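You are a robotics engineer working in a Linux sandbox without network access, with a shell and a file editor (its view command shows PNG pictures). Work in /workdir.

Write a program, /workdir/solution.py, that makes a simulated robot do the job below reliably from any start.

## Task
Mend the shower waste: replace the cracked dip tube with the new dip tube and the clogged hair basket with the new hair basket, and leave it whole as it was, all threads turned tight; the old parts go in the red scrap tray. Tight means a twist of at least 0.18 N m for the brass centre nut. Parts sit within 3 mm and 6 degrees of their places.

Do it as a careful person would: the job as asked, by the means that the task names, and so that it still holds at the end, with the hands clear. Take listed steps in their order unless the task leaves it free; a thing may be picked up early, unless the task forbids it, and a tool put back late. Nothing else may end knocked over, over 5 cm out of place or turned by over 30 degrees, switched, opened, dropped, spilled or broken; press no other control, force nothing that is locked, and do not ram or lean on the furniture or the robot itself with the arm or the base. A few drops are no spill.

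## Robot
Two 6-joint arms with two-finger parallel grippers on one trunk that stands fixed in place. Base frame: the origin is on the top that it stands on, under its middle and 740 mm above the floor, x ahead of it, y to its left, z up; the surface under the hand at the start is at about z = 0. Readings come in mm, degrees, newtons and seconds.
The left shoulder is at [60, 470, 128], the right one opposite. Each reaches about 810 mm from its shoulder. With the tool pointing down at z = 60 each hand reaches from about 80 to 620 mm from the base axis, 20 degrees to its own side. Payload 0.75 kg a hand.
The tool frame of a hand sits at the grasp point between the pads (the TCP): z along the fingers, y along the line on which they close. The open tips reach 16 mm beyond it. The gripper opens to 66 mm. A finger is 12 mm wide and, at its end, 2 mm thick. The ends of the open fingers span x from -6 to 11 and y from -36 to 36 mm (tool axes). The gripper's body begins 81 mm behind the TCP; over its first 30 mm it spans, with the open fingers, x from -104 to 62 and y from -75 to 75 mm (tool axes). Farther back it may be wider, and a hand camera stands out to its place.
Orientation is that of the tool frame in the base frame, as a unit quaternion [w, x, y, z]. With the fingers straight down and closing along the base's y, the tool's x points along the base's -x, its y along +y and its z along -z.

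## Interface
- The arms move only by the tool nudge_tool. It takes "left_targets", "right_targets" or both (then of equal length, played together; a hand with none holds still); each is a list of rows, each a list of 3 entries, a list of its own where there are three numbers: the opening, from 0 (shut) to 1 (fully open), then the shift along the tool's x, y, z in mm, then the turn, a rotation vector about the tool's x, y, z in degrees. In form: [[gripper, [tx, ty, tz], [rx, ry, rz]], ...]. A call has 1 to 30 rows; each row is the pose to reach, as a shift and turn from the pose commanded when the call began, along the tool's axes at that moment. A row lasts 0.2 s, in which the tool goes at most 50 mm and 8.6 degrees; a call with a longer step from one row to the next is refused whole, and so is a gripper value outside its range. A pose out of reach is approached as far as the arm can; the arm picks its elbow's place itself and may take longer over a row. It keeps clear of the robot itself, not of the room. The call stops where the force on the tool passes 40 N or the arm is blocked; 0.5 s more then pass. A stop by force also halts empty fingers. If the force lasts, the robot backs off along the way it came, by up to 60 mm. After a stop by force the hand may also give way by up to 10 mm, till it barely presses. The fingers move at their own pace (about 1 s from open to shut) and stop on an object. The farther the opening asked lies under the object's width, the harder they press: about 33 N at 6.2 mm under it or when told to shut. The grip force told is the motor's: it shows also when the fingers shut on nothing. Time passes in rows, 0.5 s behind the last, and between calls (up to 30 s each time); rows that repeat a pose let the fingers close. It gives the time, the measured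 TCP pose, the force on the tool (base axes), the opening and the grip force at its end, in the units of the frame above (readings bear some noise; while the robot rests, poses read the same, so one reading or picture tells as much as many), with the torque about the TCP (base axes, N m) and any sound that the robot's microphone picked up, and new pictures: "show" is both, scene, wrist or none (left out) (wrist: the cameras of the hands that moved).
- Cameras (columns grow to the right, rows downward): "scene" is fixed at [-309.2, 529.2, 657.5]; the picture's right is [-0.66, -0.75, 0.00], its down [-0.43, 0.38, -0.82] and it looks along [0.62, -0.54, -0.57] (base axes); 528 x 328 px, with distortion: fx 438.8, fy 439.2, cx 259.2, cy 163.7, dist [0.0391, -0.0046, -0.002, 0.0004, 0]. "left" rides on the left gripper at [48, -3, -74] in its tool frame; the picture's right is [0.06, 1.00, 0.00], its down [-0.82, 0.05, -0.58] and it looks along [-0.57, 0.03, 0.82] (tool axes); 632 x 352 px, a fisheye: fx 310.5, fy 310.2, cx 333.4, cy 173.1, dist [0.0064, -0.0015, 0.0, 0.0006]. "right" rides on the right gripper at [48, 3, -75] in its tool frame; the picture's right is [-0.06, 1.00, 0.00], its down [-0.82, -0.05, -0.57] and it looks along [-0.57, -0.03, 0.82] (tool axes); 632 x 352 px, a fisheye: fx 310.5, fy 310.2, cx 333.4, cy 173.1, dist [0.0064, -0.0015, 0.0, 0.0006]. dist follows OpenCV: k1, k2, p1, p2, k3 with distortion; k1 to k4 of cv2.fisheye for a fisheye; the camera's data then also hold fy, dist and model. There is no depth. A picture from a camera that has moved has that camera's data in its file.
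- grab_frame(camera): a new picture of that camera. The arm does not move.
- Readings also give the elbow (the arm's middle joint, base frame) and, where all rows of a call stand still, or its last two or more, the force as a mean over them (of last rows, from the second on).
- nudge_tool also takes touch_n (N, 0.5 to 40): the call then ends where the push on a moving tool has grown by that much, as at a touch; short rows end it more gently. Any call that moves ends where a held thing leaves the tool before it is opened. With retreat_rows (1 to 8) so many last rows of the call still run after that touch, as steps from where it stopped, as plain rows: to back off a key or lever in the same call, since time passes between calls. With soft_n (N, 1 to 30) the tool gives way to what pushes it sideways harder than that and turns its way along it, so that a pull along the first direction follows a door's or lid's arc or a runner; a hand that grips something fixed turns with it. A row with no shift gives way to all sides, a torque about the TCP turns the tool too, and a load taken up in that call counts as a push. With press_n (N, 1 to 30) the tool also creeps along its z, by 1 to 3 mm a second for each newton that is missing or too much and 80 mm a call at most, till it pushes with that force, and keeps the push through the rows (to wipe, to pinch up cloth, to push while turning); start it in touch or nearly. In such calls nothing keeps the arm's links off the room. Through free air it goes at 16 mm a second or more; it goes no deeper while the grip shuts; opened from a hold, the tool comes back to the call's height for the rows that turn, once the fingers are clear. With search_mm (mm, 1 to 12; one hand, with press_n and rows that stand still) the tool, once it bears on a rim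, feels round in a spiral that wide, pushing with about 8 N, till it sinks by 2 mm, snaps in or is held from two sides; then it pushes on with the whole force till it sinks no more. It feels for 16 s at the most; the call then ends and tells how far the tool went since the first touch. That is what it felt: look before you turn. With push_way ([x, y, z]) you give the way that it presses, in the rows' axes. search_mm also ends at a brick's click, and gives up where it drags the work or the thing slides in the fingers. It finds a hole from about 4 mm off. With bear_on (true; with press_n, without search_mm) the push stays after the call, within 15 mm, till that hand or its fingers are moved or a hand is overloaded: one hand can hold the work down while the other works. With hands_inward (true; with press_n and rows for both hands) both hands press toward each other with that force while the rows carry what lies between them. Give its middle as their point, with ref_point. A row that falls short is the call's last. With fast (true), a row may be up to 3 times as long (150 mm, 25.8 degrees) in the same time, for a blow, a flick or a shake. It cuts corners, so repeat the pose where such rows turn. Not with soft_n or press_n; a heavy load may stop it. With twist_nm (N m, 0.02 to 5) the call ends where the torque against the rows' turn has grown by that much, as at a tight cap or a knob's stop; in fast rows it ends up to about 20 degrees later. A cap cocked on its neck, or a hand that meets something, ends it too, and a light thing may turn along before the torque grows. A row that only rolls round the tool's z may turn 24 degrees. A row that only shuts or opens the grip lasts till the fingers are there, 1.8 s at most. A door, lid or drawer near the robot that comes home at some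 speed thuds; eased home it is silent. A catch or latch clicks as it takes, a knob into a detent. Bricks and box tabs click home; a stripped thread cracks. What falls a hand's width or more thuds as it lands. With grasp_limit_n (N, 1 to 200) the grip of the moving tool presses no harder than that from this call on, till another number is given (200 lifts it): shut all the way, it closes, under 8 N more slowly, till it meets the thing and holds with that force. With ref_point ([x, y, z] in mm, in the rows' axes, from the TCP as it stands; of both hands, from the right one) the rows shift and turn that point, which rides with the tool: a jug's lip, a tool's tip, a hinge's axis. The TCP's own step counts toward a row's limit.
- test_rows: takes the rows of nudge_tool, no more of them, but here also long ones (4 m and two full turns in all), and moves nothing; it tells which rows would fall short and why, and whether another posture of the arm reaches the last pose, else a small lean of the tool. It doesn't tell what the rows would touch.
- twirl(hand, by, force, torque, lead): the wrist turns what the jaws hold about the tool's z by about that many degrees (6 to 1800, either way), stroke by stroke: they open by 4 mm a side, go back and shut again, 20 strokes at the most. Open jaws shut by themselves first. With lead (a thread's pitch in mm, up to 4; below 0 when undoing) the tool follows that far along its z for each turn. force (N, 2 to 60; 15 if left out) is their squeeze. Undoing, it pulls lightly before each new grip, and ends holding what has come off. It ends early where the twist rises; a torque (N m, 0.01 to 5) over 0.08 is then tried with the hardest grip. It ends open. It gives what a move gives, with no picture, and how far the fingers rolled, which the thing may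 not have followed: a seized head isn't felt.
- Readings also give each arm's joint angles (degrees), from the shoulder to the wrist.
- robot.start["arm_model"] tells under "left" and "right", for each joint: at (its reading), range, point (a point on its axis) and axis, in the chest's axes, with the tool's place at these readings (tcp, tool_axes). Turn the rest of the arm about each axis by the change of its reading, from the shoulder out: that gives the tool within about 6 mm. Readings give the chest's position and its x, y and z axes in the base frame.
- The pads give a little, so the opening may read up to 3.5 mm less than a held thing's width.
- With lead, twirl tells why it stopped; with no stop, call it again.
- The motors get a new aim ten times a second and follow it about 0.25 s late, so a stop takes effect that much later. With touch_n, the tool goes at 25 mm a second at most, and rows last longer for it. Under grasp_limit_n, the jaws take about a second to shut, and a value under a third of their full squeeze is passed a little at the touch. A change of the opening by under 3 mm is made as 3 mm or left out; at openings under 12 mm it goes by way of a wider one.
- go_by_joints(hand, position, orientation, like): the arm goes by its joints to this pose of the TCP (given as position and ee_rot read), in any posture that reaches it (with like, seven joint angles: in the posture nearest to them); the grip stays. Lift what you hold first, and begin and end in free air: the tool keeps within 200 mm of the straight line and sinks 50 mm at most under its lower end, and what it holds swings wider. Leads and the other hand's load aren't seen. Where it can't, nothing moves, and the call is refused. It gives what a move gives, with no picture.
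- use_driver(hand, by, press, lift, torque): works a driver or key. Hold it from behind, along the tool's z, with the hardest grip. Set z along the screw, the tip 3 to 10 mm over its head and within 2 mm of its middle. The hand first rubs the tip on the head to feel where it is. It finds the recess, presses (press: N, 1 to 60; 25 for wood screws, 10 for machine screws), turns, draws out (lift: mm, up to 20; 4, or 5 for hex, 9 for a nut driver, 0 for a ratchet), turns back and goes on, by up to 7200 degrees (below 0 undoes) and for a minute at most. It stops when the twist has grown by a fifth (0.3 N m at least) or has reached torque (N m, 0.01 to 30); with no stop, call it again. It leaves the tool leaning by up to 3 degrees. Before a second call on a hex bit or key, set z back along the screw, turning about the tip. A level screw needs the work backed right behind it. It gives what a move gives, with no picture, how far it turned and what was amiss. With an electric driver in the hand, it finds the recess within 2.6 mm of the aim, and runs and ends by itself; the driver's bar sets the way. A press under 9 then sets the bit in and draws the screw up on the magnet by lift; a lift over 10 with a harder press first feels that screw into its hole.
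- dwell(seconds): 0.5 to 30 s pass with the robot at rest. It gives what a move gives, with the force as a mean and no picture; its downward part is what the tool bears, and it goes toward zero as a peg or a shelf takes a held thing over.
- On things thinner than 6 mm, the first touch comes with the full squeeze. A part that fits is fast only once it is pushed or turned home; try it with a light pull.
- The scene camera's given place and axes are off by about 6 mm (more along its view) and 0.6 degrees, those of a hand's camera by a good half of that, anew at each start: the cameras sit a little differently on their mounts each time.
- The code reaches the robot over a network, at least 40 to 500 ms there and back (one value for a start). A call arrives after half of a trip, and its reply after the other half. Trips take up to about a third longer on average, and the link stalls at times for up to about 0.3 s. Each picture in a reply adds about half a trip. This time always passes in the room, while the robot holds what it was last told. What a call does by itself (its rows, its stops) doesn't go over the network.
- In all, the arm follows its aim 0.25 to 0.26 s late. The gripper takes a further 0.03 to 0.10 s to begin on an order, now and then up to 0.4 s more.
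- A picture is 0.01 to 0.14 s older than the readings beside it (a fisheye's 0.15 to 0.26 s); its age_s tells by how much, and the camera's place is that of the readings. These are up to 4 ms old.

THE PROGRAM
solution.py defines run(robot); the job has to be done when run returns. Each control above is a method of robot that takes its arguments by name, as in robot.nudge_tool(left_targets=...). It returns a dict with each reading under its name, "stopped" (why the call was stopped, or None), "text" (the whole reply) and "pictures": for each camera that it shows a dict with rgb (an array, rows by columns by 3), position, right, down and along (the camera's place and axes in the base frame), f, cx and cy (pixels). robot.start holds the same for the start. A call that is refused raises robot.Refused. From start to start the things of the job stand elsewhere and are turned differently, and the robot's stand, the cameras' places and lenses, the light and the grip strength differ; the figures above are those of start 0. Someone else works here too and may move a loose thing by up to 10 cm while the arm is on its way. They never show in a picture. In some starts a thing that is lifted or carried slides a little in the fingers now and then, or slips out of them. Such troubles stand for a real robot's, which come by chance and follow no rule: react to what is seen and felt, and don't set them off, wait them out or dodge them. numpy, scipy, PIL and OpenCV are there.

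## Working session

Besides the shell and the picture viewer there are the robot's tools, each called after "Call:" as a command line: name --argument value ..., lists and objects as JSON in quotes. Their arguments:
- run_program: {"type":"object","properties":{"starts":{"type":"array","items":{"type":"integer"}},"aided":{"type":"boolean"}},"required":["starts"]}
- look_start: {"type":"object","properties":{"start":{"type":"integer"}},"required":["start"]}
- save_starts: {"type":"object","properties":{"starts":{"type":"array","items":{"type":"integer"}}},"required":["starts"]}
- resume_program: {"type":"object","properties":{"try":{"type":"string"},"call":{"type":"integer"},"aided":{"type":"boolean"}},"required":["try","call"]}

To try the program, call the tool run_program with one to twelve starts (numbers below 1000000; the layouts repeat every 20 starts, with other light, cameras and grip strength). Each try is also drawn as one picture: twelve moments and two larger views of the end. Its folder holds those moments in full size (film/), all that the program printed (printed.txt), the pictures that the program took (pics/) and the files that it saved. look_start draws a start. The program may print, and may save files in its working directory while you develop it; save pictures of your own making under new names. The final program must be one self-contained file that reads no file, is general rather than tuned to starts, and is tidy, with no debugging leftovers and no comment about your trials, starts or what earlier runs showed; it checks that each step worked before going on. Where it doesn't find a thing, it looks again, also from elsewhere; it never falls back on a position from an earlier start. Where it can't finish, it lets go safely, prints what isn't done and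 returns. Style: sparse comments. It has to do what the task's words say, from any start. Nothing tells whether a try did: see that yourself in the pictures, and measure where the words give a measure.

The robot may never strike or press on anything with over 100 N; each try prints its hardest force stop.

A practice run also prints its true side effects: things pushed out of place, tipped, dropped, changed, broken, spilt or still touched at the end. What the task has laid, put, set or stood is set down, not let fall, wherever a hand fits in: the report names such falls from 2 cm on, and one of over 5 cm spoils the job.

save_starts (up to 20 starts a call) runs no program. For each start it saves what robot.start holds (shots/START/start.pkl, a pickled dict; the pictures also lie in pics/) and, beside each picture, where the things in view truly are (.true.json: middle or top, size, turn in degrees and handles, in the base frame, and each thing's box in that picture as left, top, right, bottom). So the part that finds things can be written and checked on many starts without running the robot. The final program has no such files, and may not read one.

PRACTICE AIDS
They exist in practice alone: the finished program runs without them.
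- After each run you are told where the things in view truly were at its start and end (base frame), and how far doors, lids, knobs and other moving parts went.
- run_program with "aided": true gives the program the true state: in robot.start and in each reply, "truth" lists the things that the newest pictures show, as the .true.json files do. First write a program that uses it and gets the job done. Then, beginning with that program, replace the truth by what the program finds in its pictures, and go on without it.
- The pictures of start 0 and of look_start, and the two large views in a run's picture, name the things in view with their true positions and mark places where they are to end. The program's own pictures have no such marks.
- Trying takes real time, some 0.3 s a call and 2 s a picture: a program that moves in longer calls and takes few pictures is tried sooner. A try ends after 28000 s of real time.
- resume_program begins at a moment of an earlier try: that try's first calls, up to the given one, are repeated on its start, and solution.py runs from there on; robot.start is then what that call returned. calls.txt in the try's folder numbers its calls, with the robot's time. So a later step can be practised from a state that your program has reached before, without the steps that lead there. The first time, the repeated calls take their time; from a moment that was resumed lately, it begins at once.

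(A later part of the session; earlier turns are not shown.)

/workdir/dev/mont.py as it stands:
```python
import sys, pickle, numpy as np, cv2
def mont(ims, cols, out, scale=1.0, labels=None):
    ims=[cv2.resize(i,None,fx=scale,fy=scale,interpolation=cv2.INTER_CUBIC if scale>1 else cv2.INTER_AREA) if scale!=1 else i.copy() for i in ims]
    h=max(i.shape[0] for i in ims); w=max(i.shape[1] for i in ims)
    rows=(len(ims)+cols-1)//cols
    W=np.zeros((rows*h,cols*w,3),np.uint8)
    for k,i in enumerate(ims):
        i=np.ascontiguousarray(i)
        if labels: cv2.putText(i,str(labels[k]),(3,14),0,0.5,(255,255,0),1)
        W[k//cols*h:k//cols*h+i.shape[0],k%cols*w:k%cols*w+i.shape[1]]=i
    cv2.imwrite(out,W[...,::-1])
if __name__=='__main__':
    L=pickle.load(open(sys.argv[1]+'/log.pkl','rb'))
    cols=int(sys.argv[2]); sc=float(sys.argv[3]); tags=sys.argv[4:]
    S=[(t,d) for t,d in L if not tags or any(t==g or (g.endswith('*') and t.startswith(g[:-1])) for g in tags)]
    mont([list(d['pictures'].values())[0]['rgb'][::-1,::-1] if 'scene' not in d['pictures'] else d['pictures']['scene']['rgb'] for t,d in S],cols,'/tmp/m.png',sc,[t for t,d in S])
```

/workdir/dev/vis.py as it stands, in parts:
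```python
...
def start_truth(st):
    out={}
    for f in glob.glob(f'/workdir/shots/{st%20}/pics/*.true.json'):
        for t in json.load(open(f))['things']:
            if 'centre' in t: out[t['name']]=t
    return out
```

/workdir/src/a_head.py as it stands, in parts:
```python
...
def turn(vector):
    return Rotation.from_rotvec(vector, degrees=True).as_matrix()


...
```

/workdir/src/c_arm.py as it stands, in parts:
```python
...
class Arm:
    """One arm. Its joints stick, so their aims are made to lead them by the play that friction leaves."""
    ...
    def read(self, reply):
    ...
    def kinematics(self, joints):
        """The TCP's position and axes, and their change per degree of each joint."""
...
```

View /tmp/s7.png

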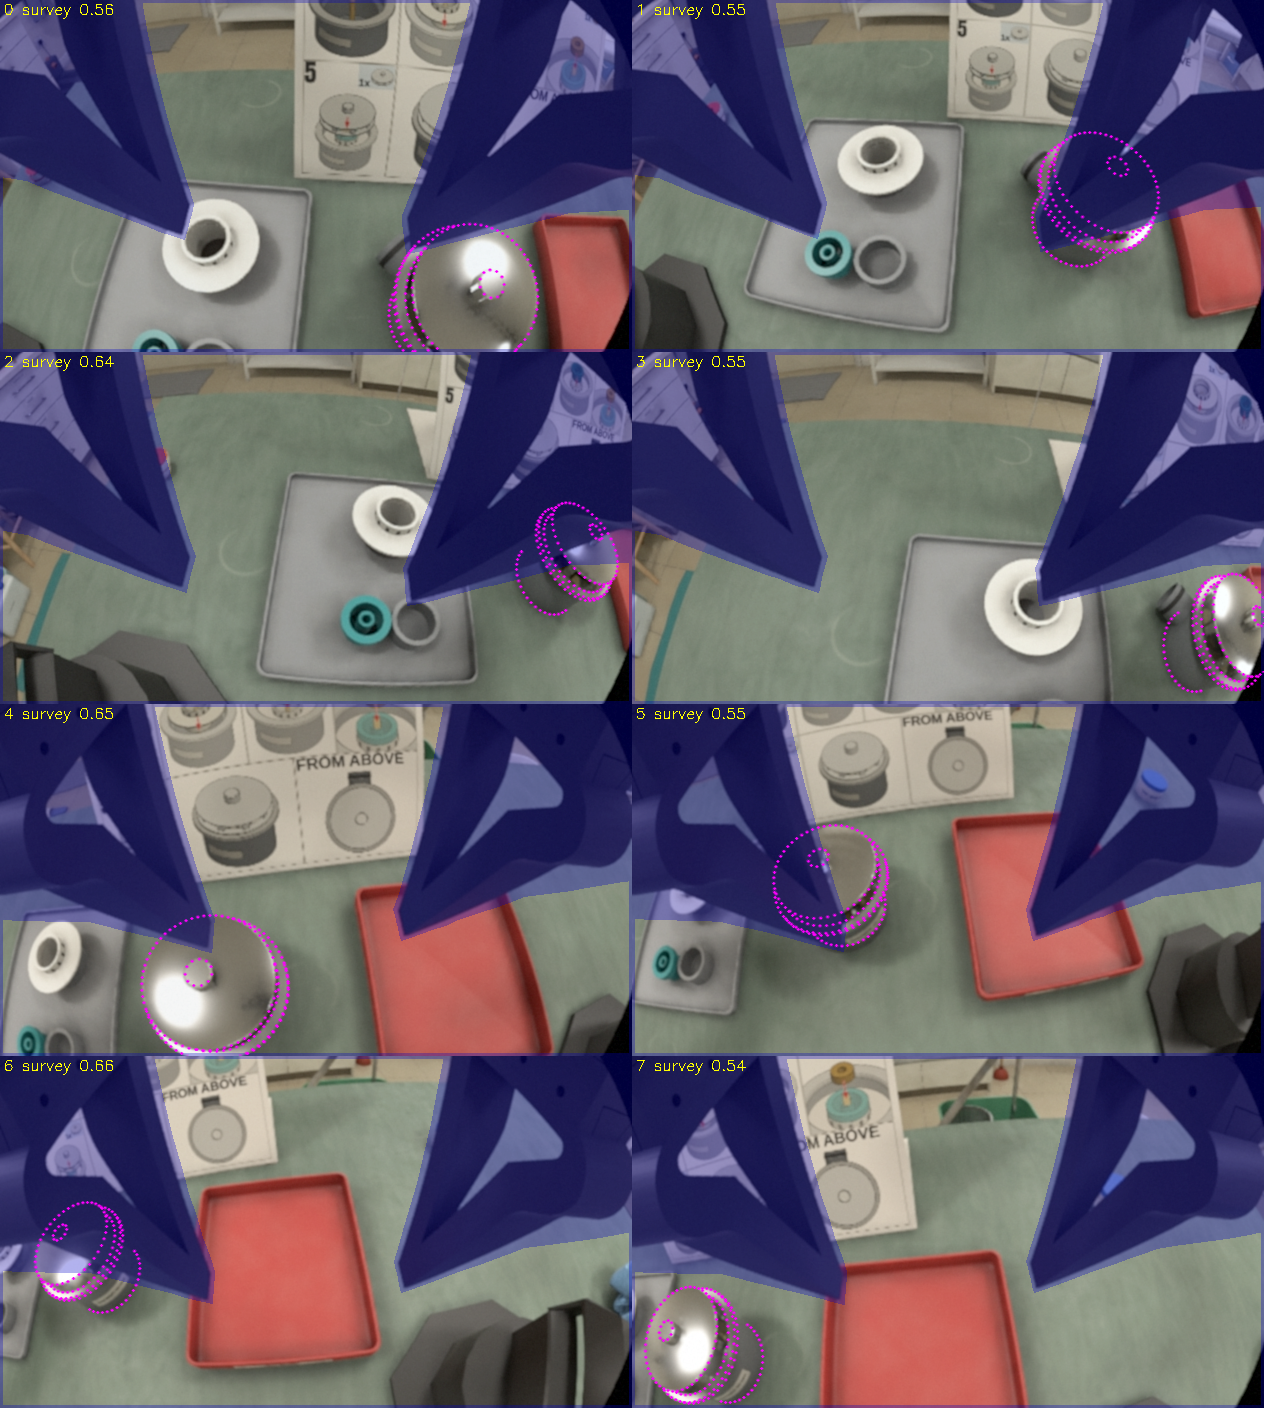

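View /tmp/m7.png

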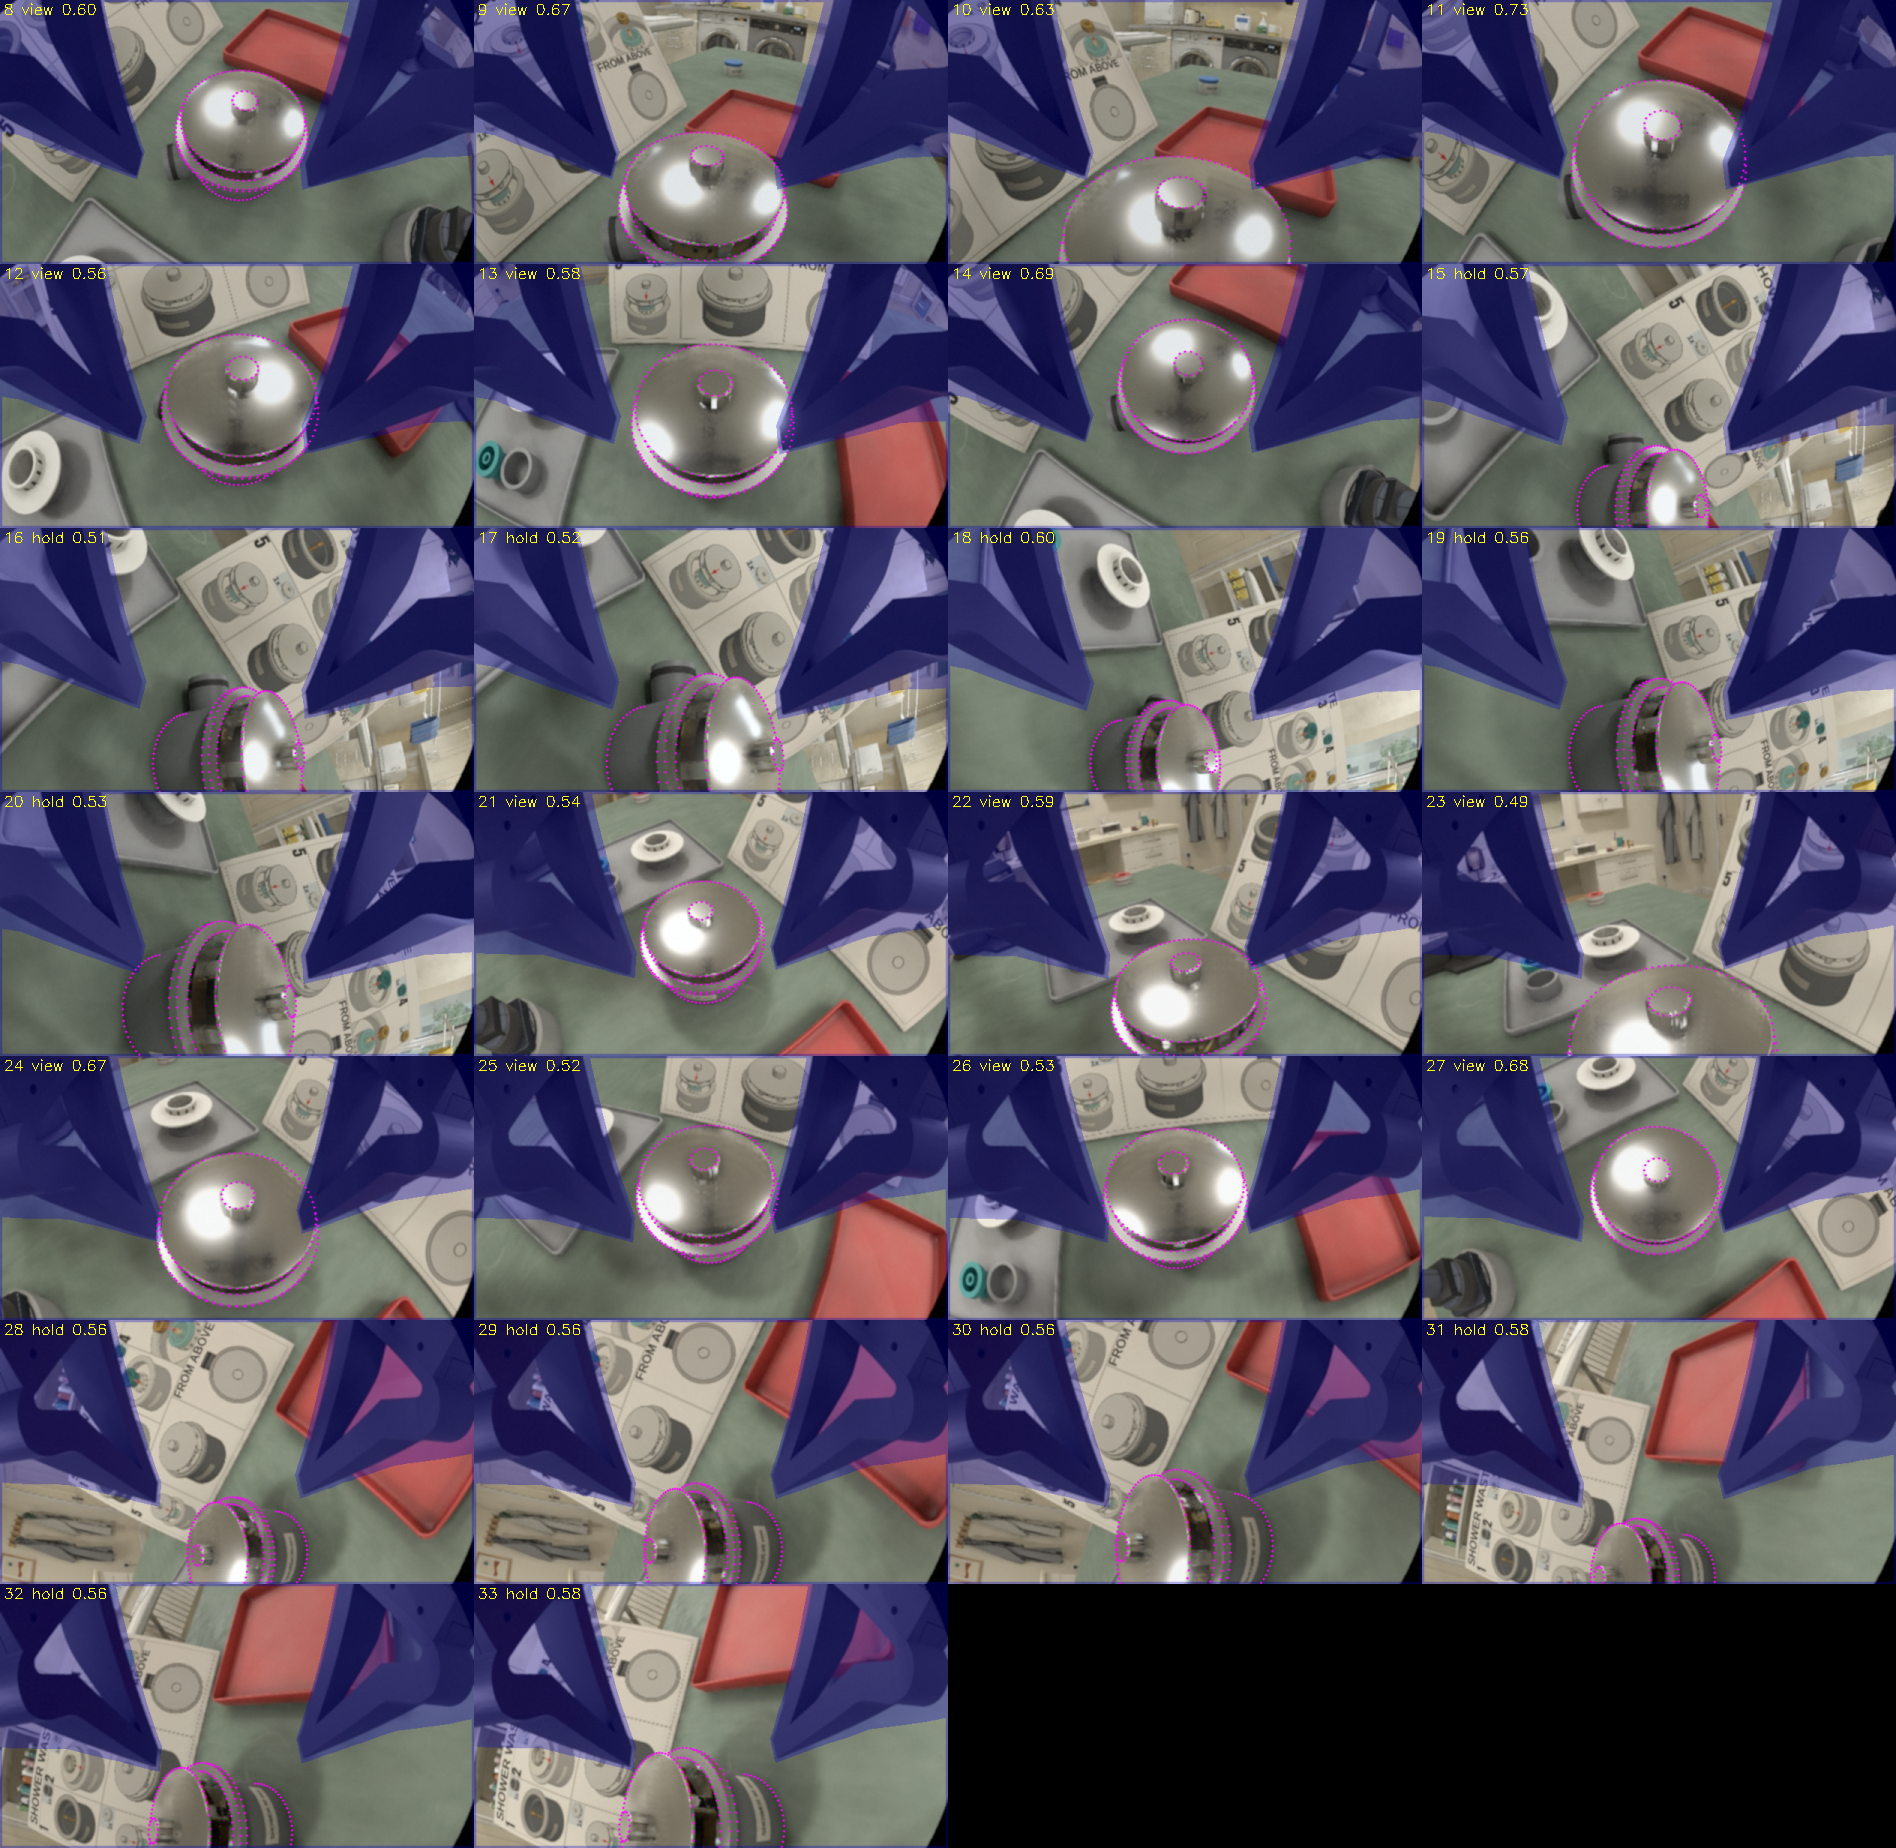

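```bash
cd /workdir; cat > /tmp/c.py <<'E'
exec(open('/workdir/dev/vis.py').read())
from scipy.optimize import least_squares
out=pickle.load(open('/tmp/fits.pkl','rb'))
class Rb: pass
for st in (0,2,3,7):
  s,log=pickle.load(open('runs/012_start%s/log.pkl'%st,'rb')); rb=Rb(); rb.start=s
  c=np.array(start_truth(st)['chrome waste cover']['centre'])
  for h in ('left','right'):
    A=Arm(rb,h); obs=[]
    for (a,k),(tag,hh,d,foot,axis,score,seen,eye,ax) in out.items():
        if a!=st or hh!=h or score<.45 or seen<.55: continue
        A.read(d); 
        obs.append((k,tag,A.joints.copy(),(foot+axis*90-A.position)@A.axes,axis@A.axes))
    def model(x,q):
        p,R,Jc=A.kinematics(q)
        g=Jc[2]*57.3/200   # lever of the tcp about each joint
        return A.kinematics(q+x[:6]+x[9:15]*g)
    def res(x,use):
        r=[]
        for k,tag,q,pl,al in obs:
            p,R,_=model(x*use,q); Q=turn((x*use)[6:9]); pl=pl*1+ (x*use)[15:18]
            w=.3 if tag=='survey' else 1
            r.append(w*np.r_[p+R@Q@pl-c,(R@Q@al)[:2]*57.3*2])
        return np.r_[np.concatenate(r),x/np.r_[[3]*6,[1]*3,[2]*6,[2]*3]]
    for name,use in (('off',np.r_[[1]*6,[0]*12]),('off+cam',np.r_[[1]*9,[0]*9]),('all',np.r_[[1]*15,[0]*3]),('all+t',np.ones(18))):
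        x=least_squares(res,np.zeros(18),args=(use,),loss='soft_l1').x; r=res(x,use)[:-18].reshape(-1,5)
        print(st,h,name,x[use>0],'rms',np.sqrt((r**2).mean(0))/[1,1,1,2,2])
    if st==7: 
        for o,rr in zip(obs,r): print('    ',o[0],o[1],rr)
E
python3 /tmp/c.py
```

```text
0 left off [-0.3  -0.93  0.73  2.11 -1.08  1.15] rms [0.65 0.46 0.87 0.28 0.26]
0 left off+cam [-0.31 -0.95  0.72  2.14 -1.12  0.97 -0.23  0.09 -0.1 ] rms [0.62 0.45 0.96 0.19 0.19]
0 left all [-0.28 -1.99  1.34  2.11 -1.07  0.93 -0.28 -0.1  -0.1   0.   -0.44  0.36 -0.32 -0.17  0.  ] rms [0.42 0.39 0.41 0.16 0.16]
0 left all+t [-0.31 -1.65  1.24  2.1  -1.06  1.03 -0.27 -0.15 -0.11  0.   -0.37  0.35 -0.29 -0.08  0.    0.36 -0.41 -0.95] rms [0.35 0.33 0.39 0.17 0.17]
0 right off [ 1.44 -0.3   0.87 -0.89 -2.56  0.71] rms [0.94 0.7  0.96 0.39 0.48]
0 right off+cam [ 1.36 -0.43  0.93 -0.85 -2.85  0.27  0.44  0.88  0.03] rms [0.56 0.31 0.71 0.23 0.26]
0 right all [ 1.37 -1.08  1.53 -0.86 -2.85  0.22  0.47  0.79  0.02  0.   -0.3   0.35 -0.18 -0.31  0.  ] rms [0.54 0.26 0.34 0.26 0.24]
0 right all+t [ 1.37 -0.95  1.46 -0.86 -2.83  0.25  0.47  0.8   0.03 -0.   -0.27  0.33 -0.11 -0.2   0.   -0.1   0.02 -0.34] rms [0.53 0.26 0.36 0.25 0.24]
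2 left off [-0.48  0.11 -0.16  0.44  1.67 -1.07] rms [1.01 1.01 1.11 0.39 0.49]
2 left off+cam [-0.47  0.08 -0.19  0.4   1.62 -0.96 -0.35  0.05  0.1 ] rms [1.13 0.97 1.02 0.36 0.38]
2 left all [-0.51  0.56 -0.92  0.55  1.44 -1.25 -0.23  0.33  0.13 -0.    0.16 -0.33 -0.1  -0.42  0.  ] rms [1.03 0.97 0.86 0.34 0.37]
2 left all+t [-0.45  0.71 -1.09  0.28  1.55 -0.9  -0.32  0.1   0.1  -0.    0.27 -0.55 -0.36 -0.01  0.    0.15 -1.03  0.73] rms [0.86 0.92 0.86 0.38 0.35]
2 right off [ 0.76  0.09 -0.24 -1.56 -0.12 -0.63] rms [0.45 0.74 0.56 0.18 0.27]
2 right off+cam [ 0.77  0.1  -0.24 -1.58 -0.08 -0.5  -0.14 -0.07 -0.05] rms [0.4  0.71 0.5  0.19 0.26]
2 right all [ 0.73 -0.25 -0.06 -1.52 -0.15 -0.56 -0.11 -0.02 -0.06  0.   -0.17  0.1   0.11 -0.31 -0.  ] rms [0.37 0.66 0.48 0.19 0.25]
2 right all+t [ 0.73 -0.07 -0.09 -1.55 -0.13 -0.51 -0.12 -0.02 -0.06  0.   -0.1   0.09  0.1  -0.24 -0.   -0.05  0.22 -0.38] rms [0.35 0.66 0.47 0.19 0.25]
3 left off [-0.84 -0.59  0.93  2.6  -0.58  2.1 ] rms [0.65 0.55 1.09 0.31 0.62]
3 left off+cam [-0.95 -0.66  0.97  2.64 -0.74  1.5  -0.14  0.65 -0.15] rms [0.76 0.55 0.76 0.24 0.46]
3 left all [-0.97 -1.47  1.67  2.71 -0.8   1.43 -0.23  0.57 -0.15  0.   -0.36  0.4   0.24 -0.51  0.  ] rms [0.73 0.5  0.47 0.24 0.45]
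3 left all+t [-0.89 -1.16  1.6   2.53 -0.61  1.49 -0.2   0.73 -0.15 -0.   -0.24  0.36  0.02 -0.25  0.   -1.45 -0.72 -0.68] rms [0.58 0.34 0.31 0.24 0.33]
3 right off [-0.8  -0.26  0.61  1.48  0.18  1.8 ] rms [0.3  0.24 0.44 0.36 0.32]
3 right off+cam [-0.79 -0.27  0.58  1.49  0.16  1.63  0.32 -0.03  0.17] rms [0.47 0.27 0.27 0.23 0.21]
3 right all [-0.8  -0.23  0.84  1.56  0.1   1.63  0.39 -0.    0.16  0.    0.02  0.15  0.23 -0.18 -0.  ] rms [0.41 0.27 0.27 0.22 0.2 ]
3 right all+t [-0.79 -0.1   0.79  1.42  0.13  1.73  0.34 -0.06  0.17  0.    0.07  0.1  -0.18 -0.19 -0.    0.15  0.9  -0.08] rms [0.18 0.28 0.34 0.2  0.17]
7 left off [-0.66  0.29 -0.43 -0.26  1.71  1.5 ] rms [0.87 0.74 0.86 0.32 0.5 ]
7 left off+cam [-0.71  0.22 -0.44 -0.2   1.55  1.06 -0.48  0.47 -0.11] rms [0.59 0.72 0.91 0.22 0.32]
7 left all [-0.74  0.85 -1.12 -0.15  1.45  1.07 -0.45  0.71 -0.11 -0.    0.27 -0.41  0.32 -0.01  0.  ] rms [0.44 0.6  0.21 0.2  0.28]
7 left all+t [-0.71  0.85 -1.2  -0.19  1.51  1.06 -0.44  0.77 -0.11 -0.    0.28 -0.46  0.29  0.1   0.   -0.55 -0.06 -0.06] rms [0.44 0.6  0.22 0.2  0.24]
     0 survey [ 0.07 -0.12 -0.18  0.02  0.57]
     3 survey [0.13 0.6  0.04 0.33 0.15]
     8 view [-0.43 -0.38 -0.44 -0.76  1.26]
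     9 view [ 0.42  0.14 -0.02 -0.63  0.14]
     11 view [0.22 0.18 0.04 0.5  0.33]
     12 view [-0.03 -0.29  0.23  0.45 -0.16]
     13 view [ 0.25 -0.12 -0.15  0.03 -0.68]
     14 view [-0.21  0.47 -0.15  0.46  0.47]
     15 hold [0.78 1.9  0.14 0.38 0.34]
     16 hold [-0.38 -0.3  -0.3   0.57  0.41]
     17 hold [-0.71 -0.24  0.32 -0.05 -0.34]
     18 hold [-0.89  0.46 -0.08 -0.19 -0.05]
     19 hold [ 0.27 -0.22 -0.09 -0.2   0.01]
     20 hold [ 0.25 -0.24  0.33 -0.04  0.3 ]
7 right off [-0.5  -0.98  0.89  3.22 -1.68  2.33] rms [1.14 0.52 1.03 0.87 0.64]
7 right off+cam [-0.47 -1.05  0.87  3.29 -1.76  2.06  0.6   0.08  0.19] rms [1.12 0.49 1.14 0.77 0.46]
7 right all [-0.43 -2.7   1.51  3.26 -1.7   2.01  0.68 -0.18  0.19  0.   -0.78  0.39 -0.56 -0.43  0.  ] rms [0.9  0.47 0.48 0.79 0.46]
7 right all+t [-0.41 -2.26  1.36  3.18 -1.58  2.12  0.64 -0.14  0.2   0.   -0.65  0.34 -0.6  -0.16  0.   -0.56  0.53 -1.01] rms [0.8  0.46 0.49 0.79 0.37]
     4 survey [ 0.02 -0.53 -0.11  0.26 -0.86]
     7 survey [-0.54 -0.49  0.38 -0.01  0.1 ]
     21 view [ 0.07  0.42 -1.06  0.66 -2.03]
     22 view [-0.37  0.31 -0.38 -0.42  0.4 ]
     24 view [-0.5   0.4  -0.05  0.99  0.01]
     25 view [ 0.18 -0.09  0.98 -5.29  0.84]
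     26 view [ 0.66 -0.45  0.54  0.49  0.03]
     27 view [ 0.79 -0.28 -0.21  1.09 -0.84]
     28 hold [-1.04 -0.17  0.22 -0.03 -0.57]
     29 hold [ 0.53 -0.89  0.   -0.05 -0.13]
     30 hold [-2.04  0.49  0.35  0.96 -0.06]
     32 hold [ 0.95  0.35 -0.5  -0.04  0.46]
     33 hold [0.16 0.55 0.02 0.38 0.53]
```

```bash
cd /workdir; cat > /tmp/d.py <<'E'
exec(open('/workdir/dev/vis.py').read())
ims=[]
for st in range(20):
    T=start_truth(st); im=np.full((290,380,3),255,np.uint8); S=.33
    P=lambda x,y:(int(190-y*S),int(240-x*S))
    for s in (1,-1):
        cv2.circle(im,P(60,470*s),int(550*S),(200,200,255),1); cv2.circle(im,P(60,470*s),int(100*S),(0,0,0),1)
    cv2.circle(im,P(0,0),int(45*S),(0,0,0),-1)
    for n,t in T.items():
        x,y=t['centre'][:2]; a=np.radians(t['yaw']); u=np.array([np.cos(a),np.sin(a)]); v=np.array([-u[1],u[0]])
        col={'red scrap tray':(255,0,0),'new hair basket':(0,160,160),'new dip tube':(200,160,0)}.get(n,(90,90,90))
        if 'tray' in n or 'leaflet' in n or 'body' in n:
            pts=[P(*(np.array([x,y])+u*i*t['size'][0]/2+v*j*t['size'][1]/2)) for i,j in((1,1),(1,-1),(-1,-1),(-1,1))]
            cv2.polylines(im,[np.array(pts)],True,col)
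        else: cv2.circle(im,P(x,y),int(t['size'][0]/2*S),col)
    ims.append(im)
mont(ims,5,'/tmp/m.png',1,list(range(20)))
E
python3 /tmp/d.py
```

```text
(no output)
```

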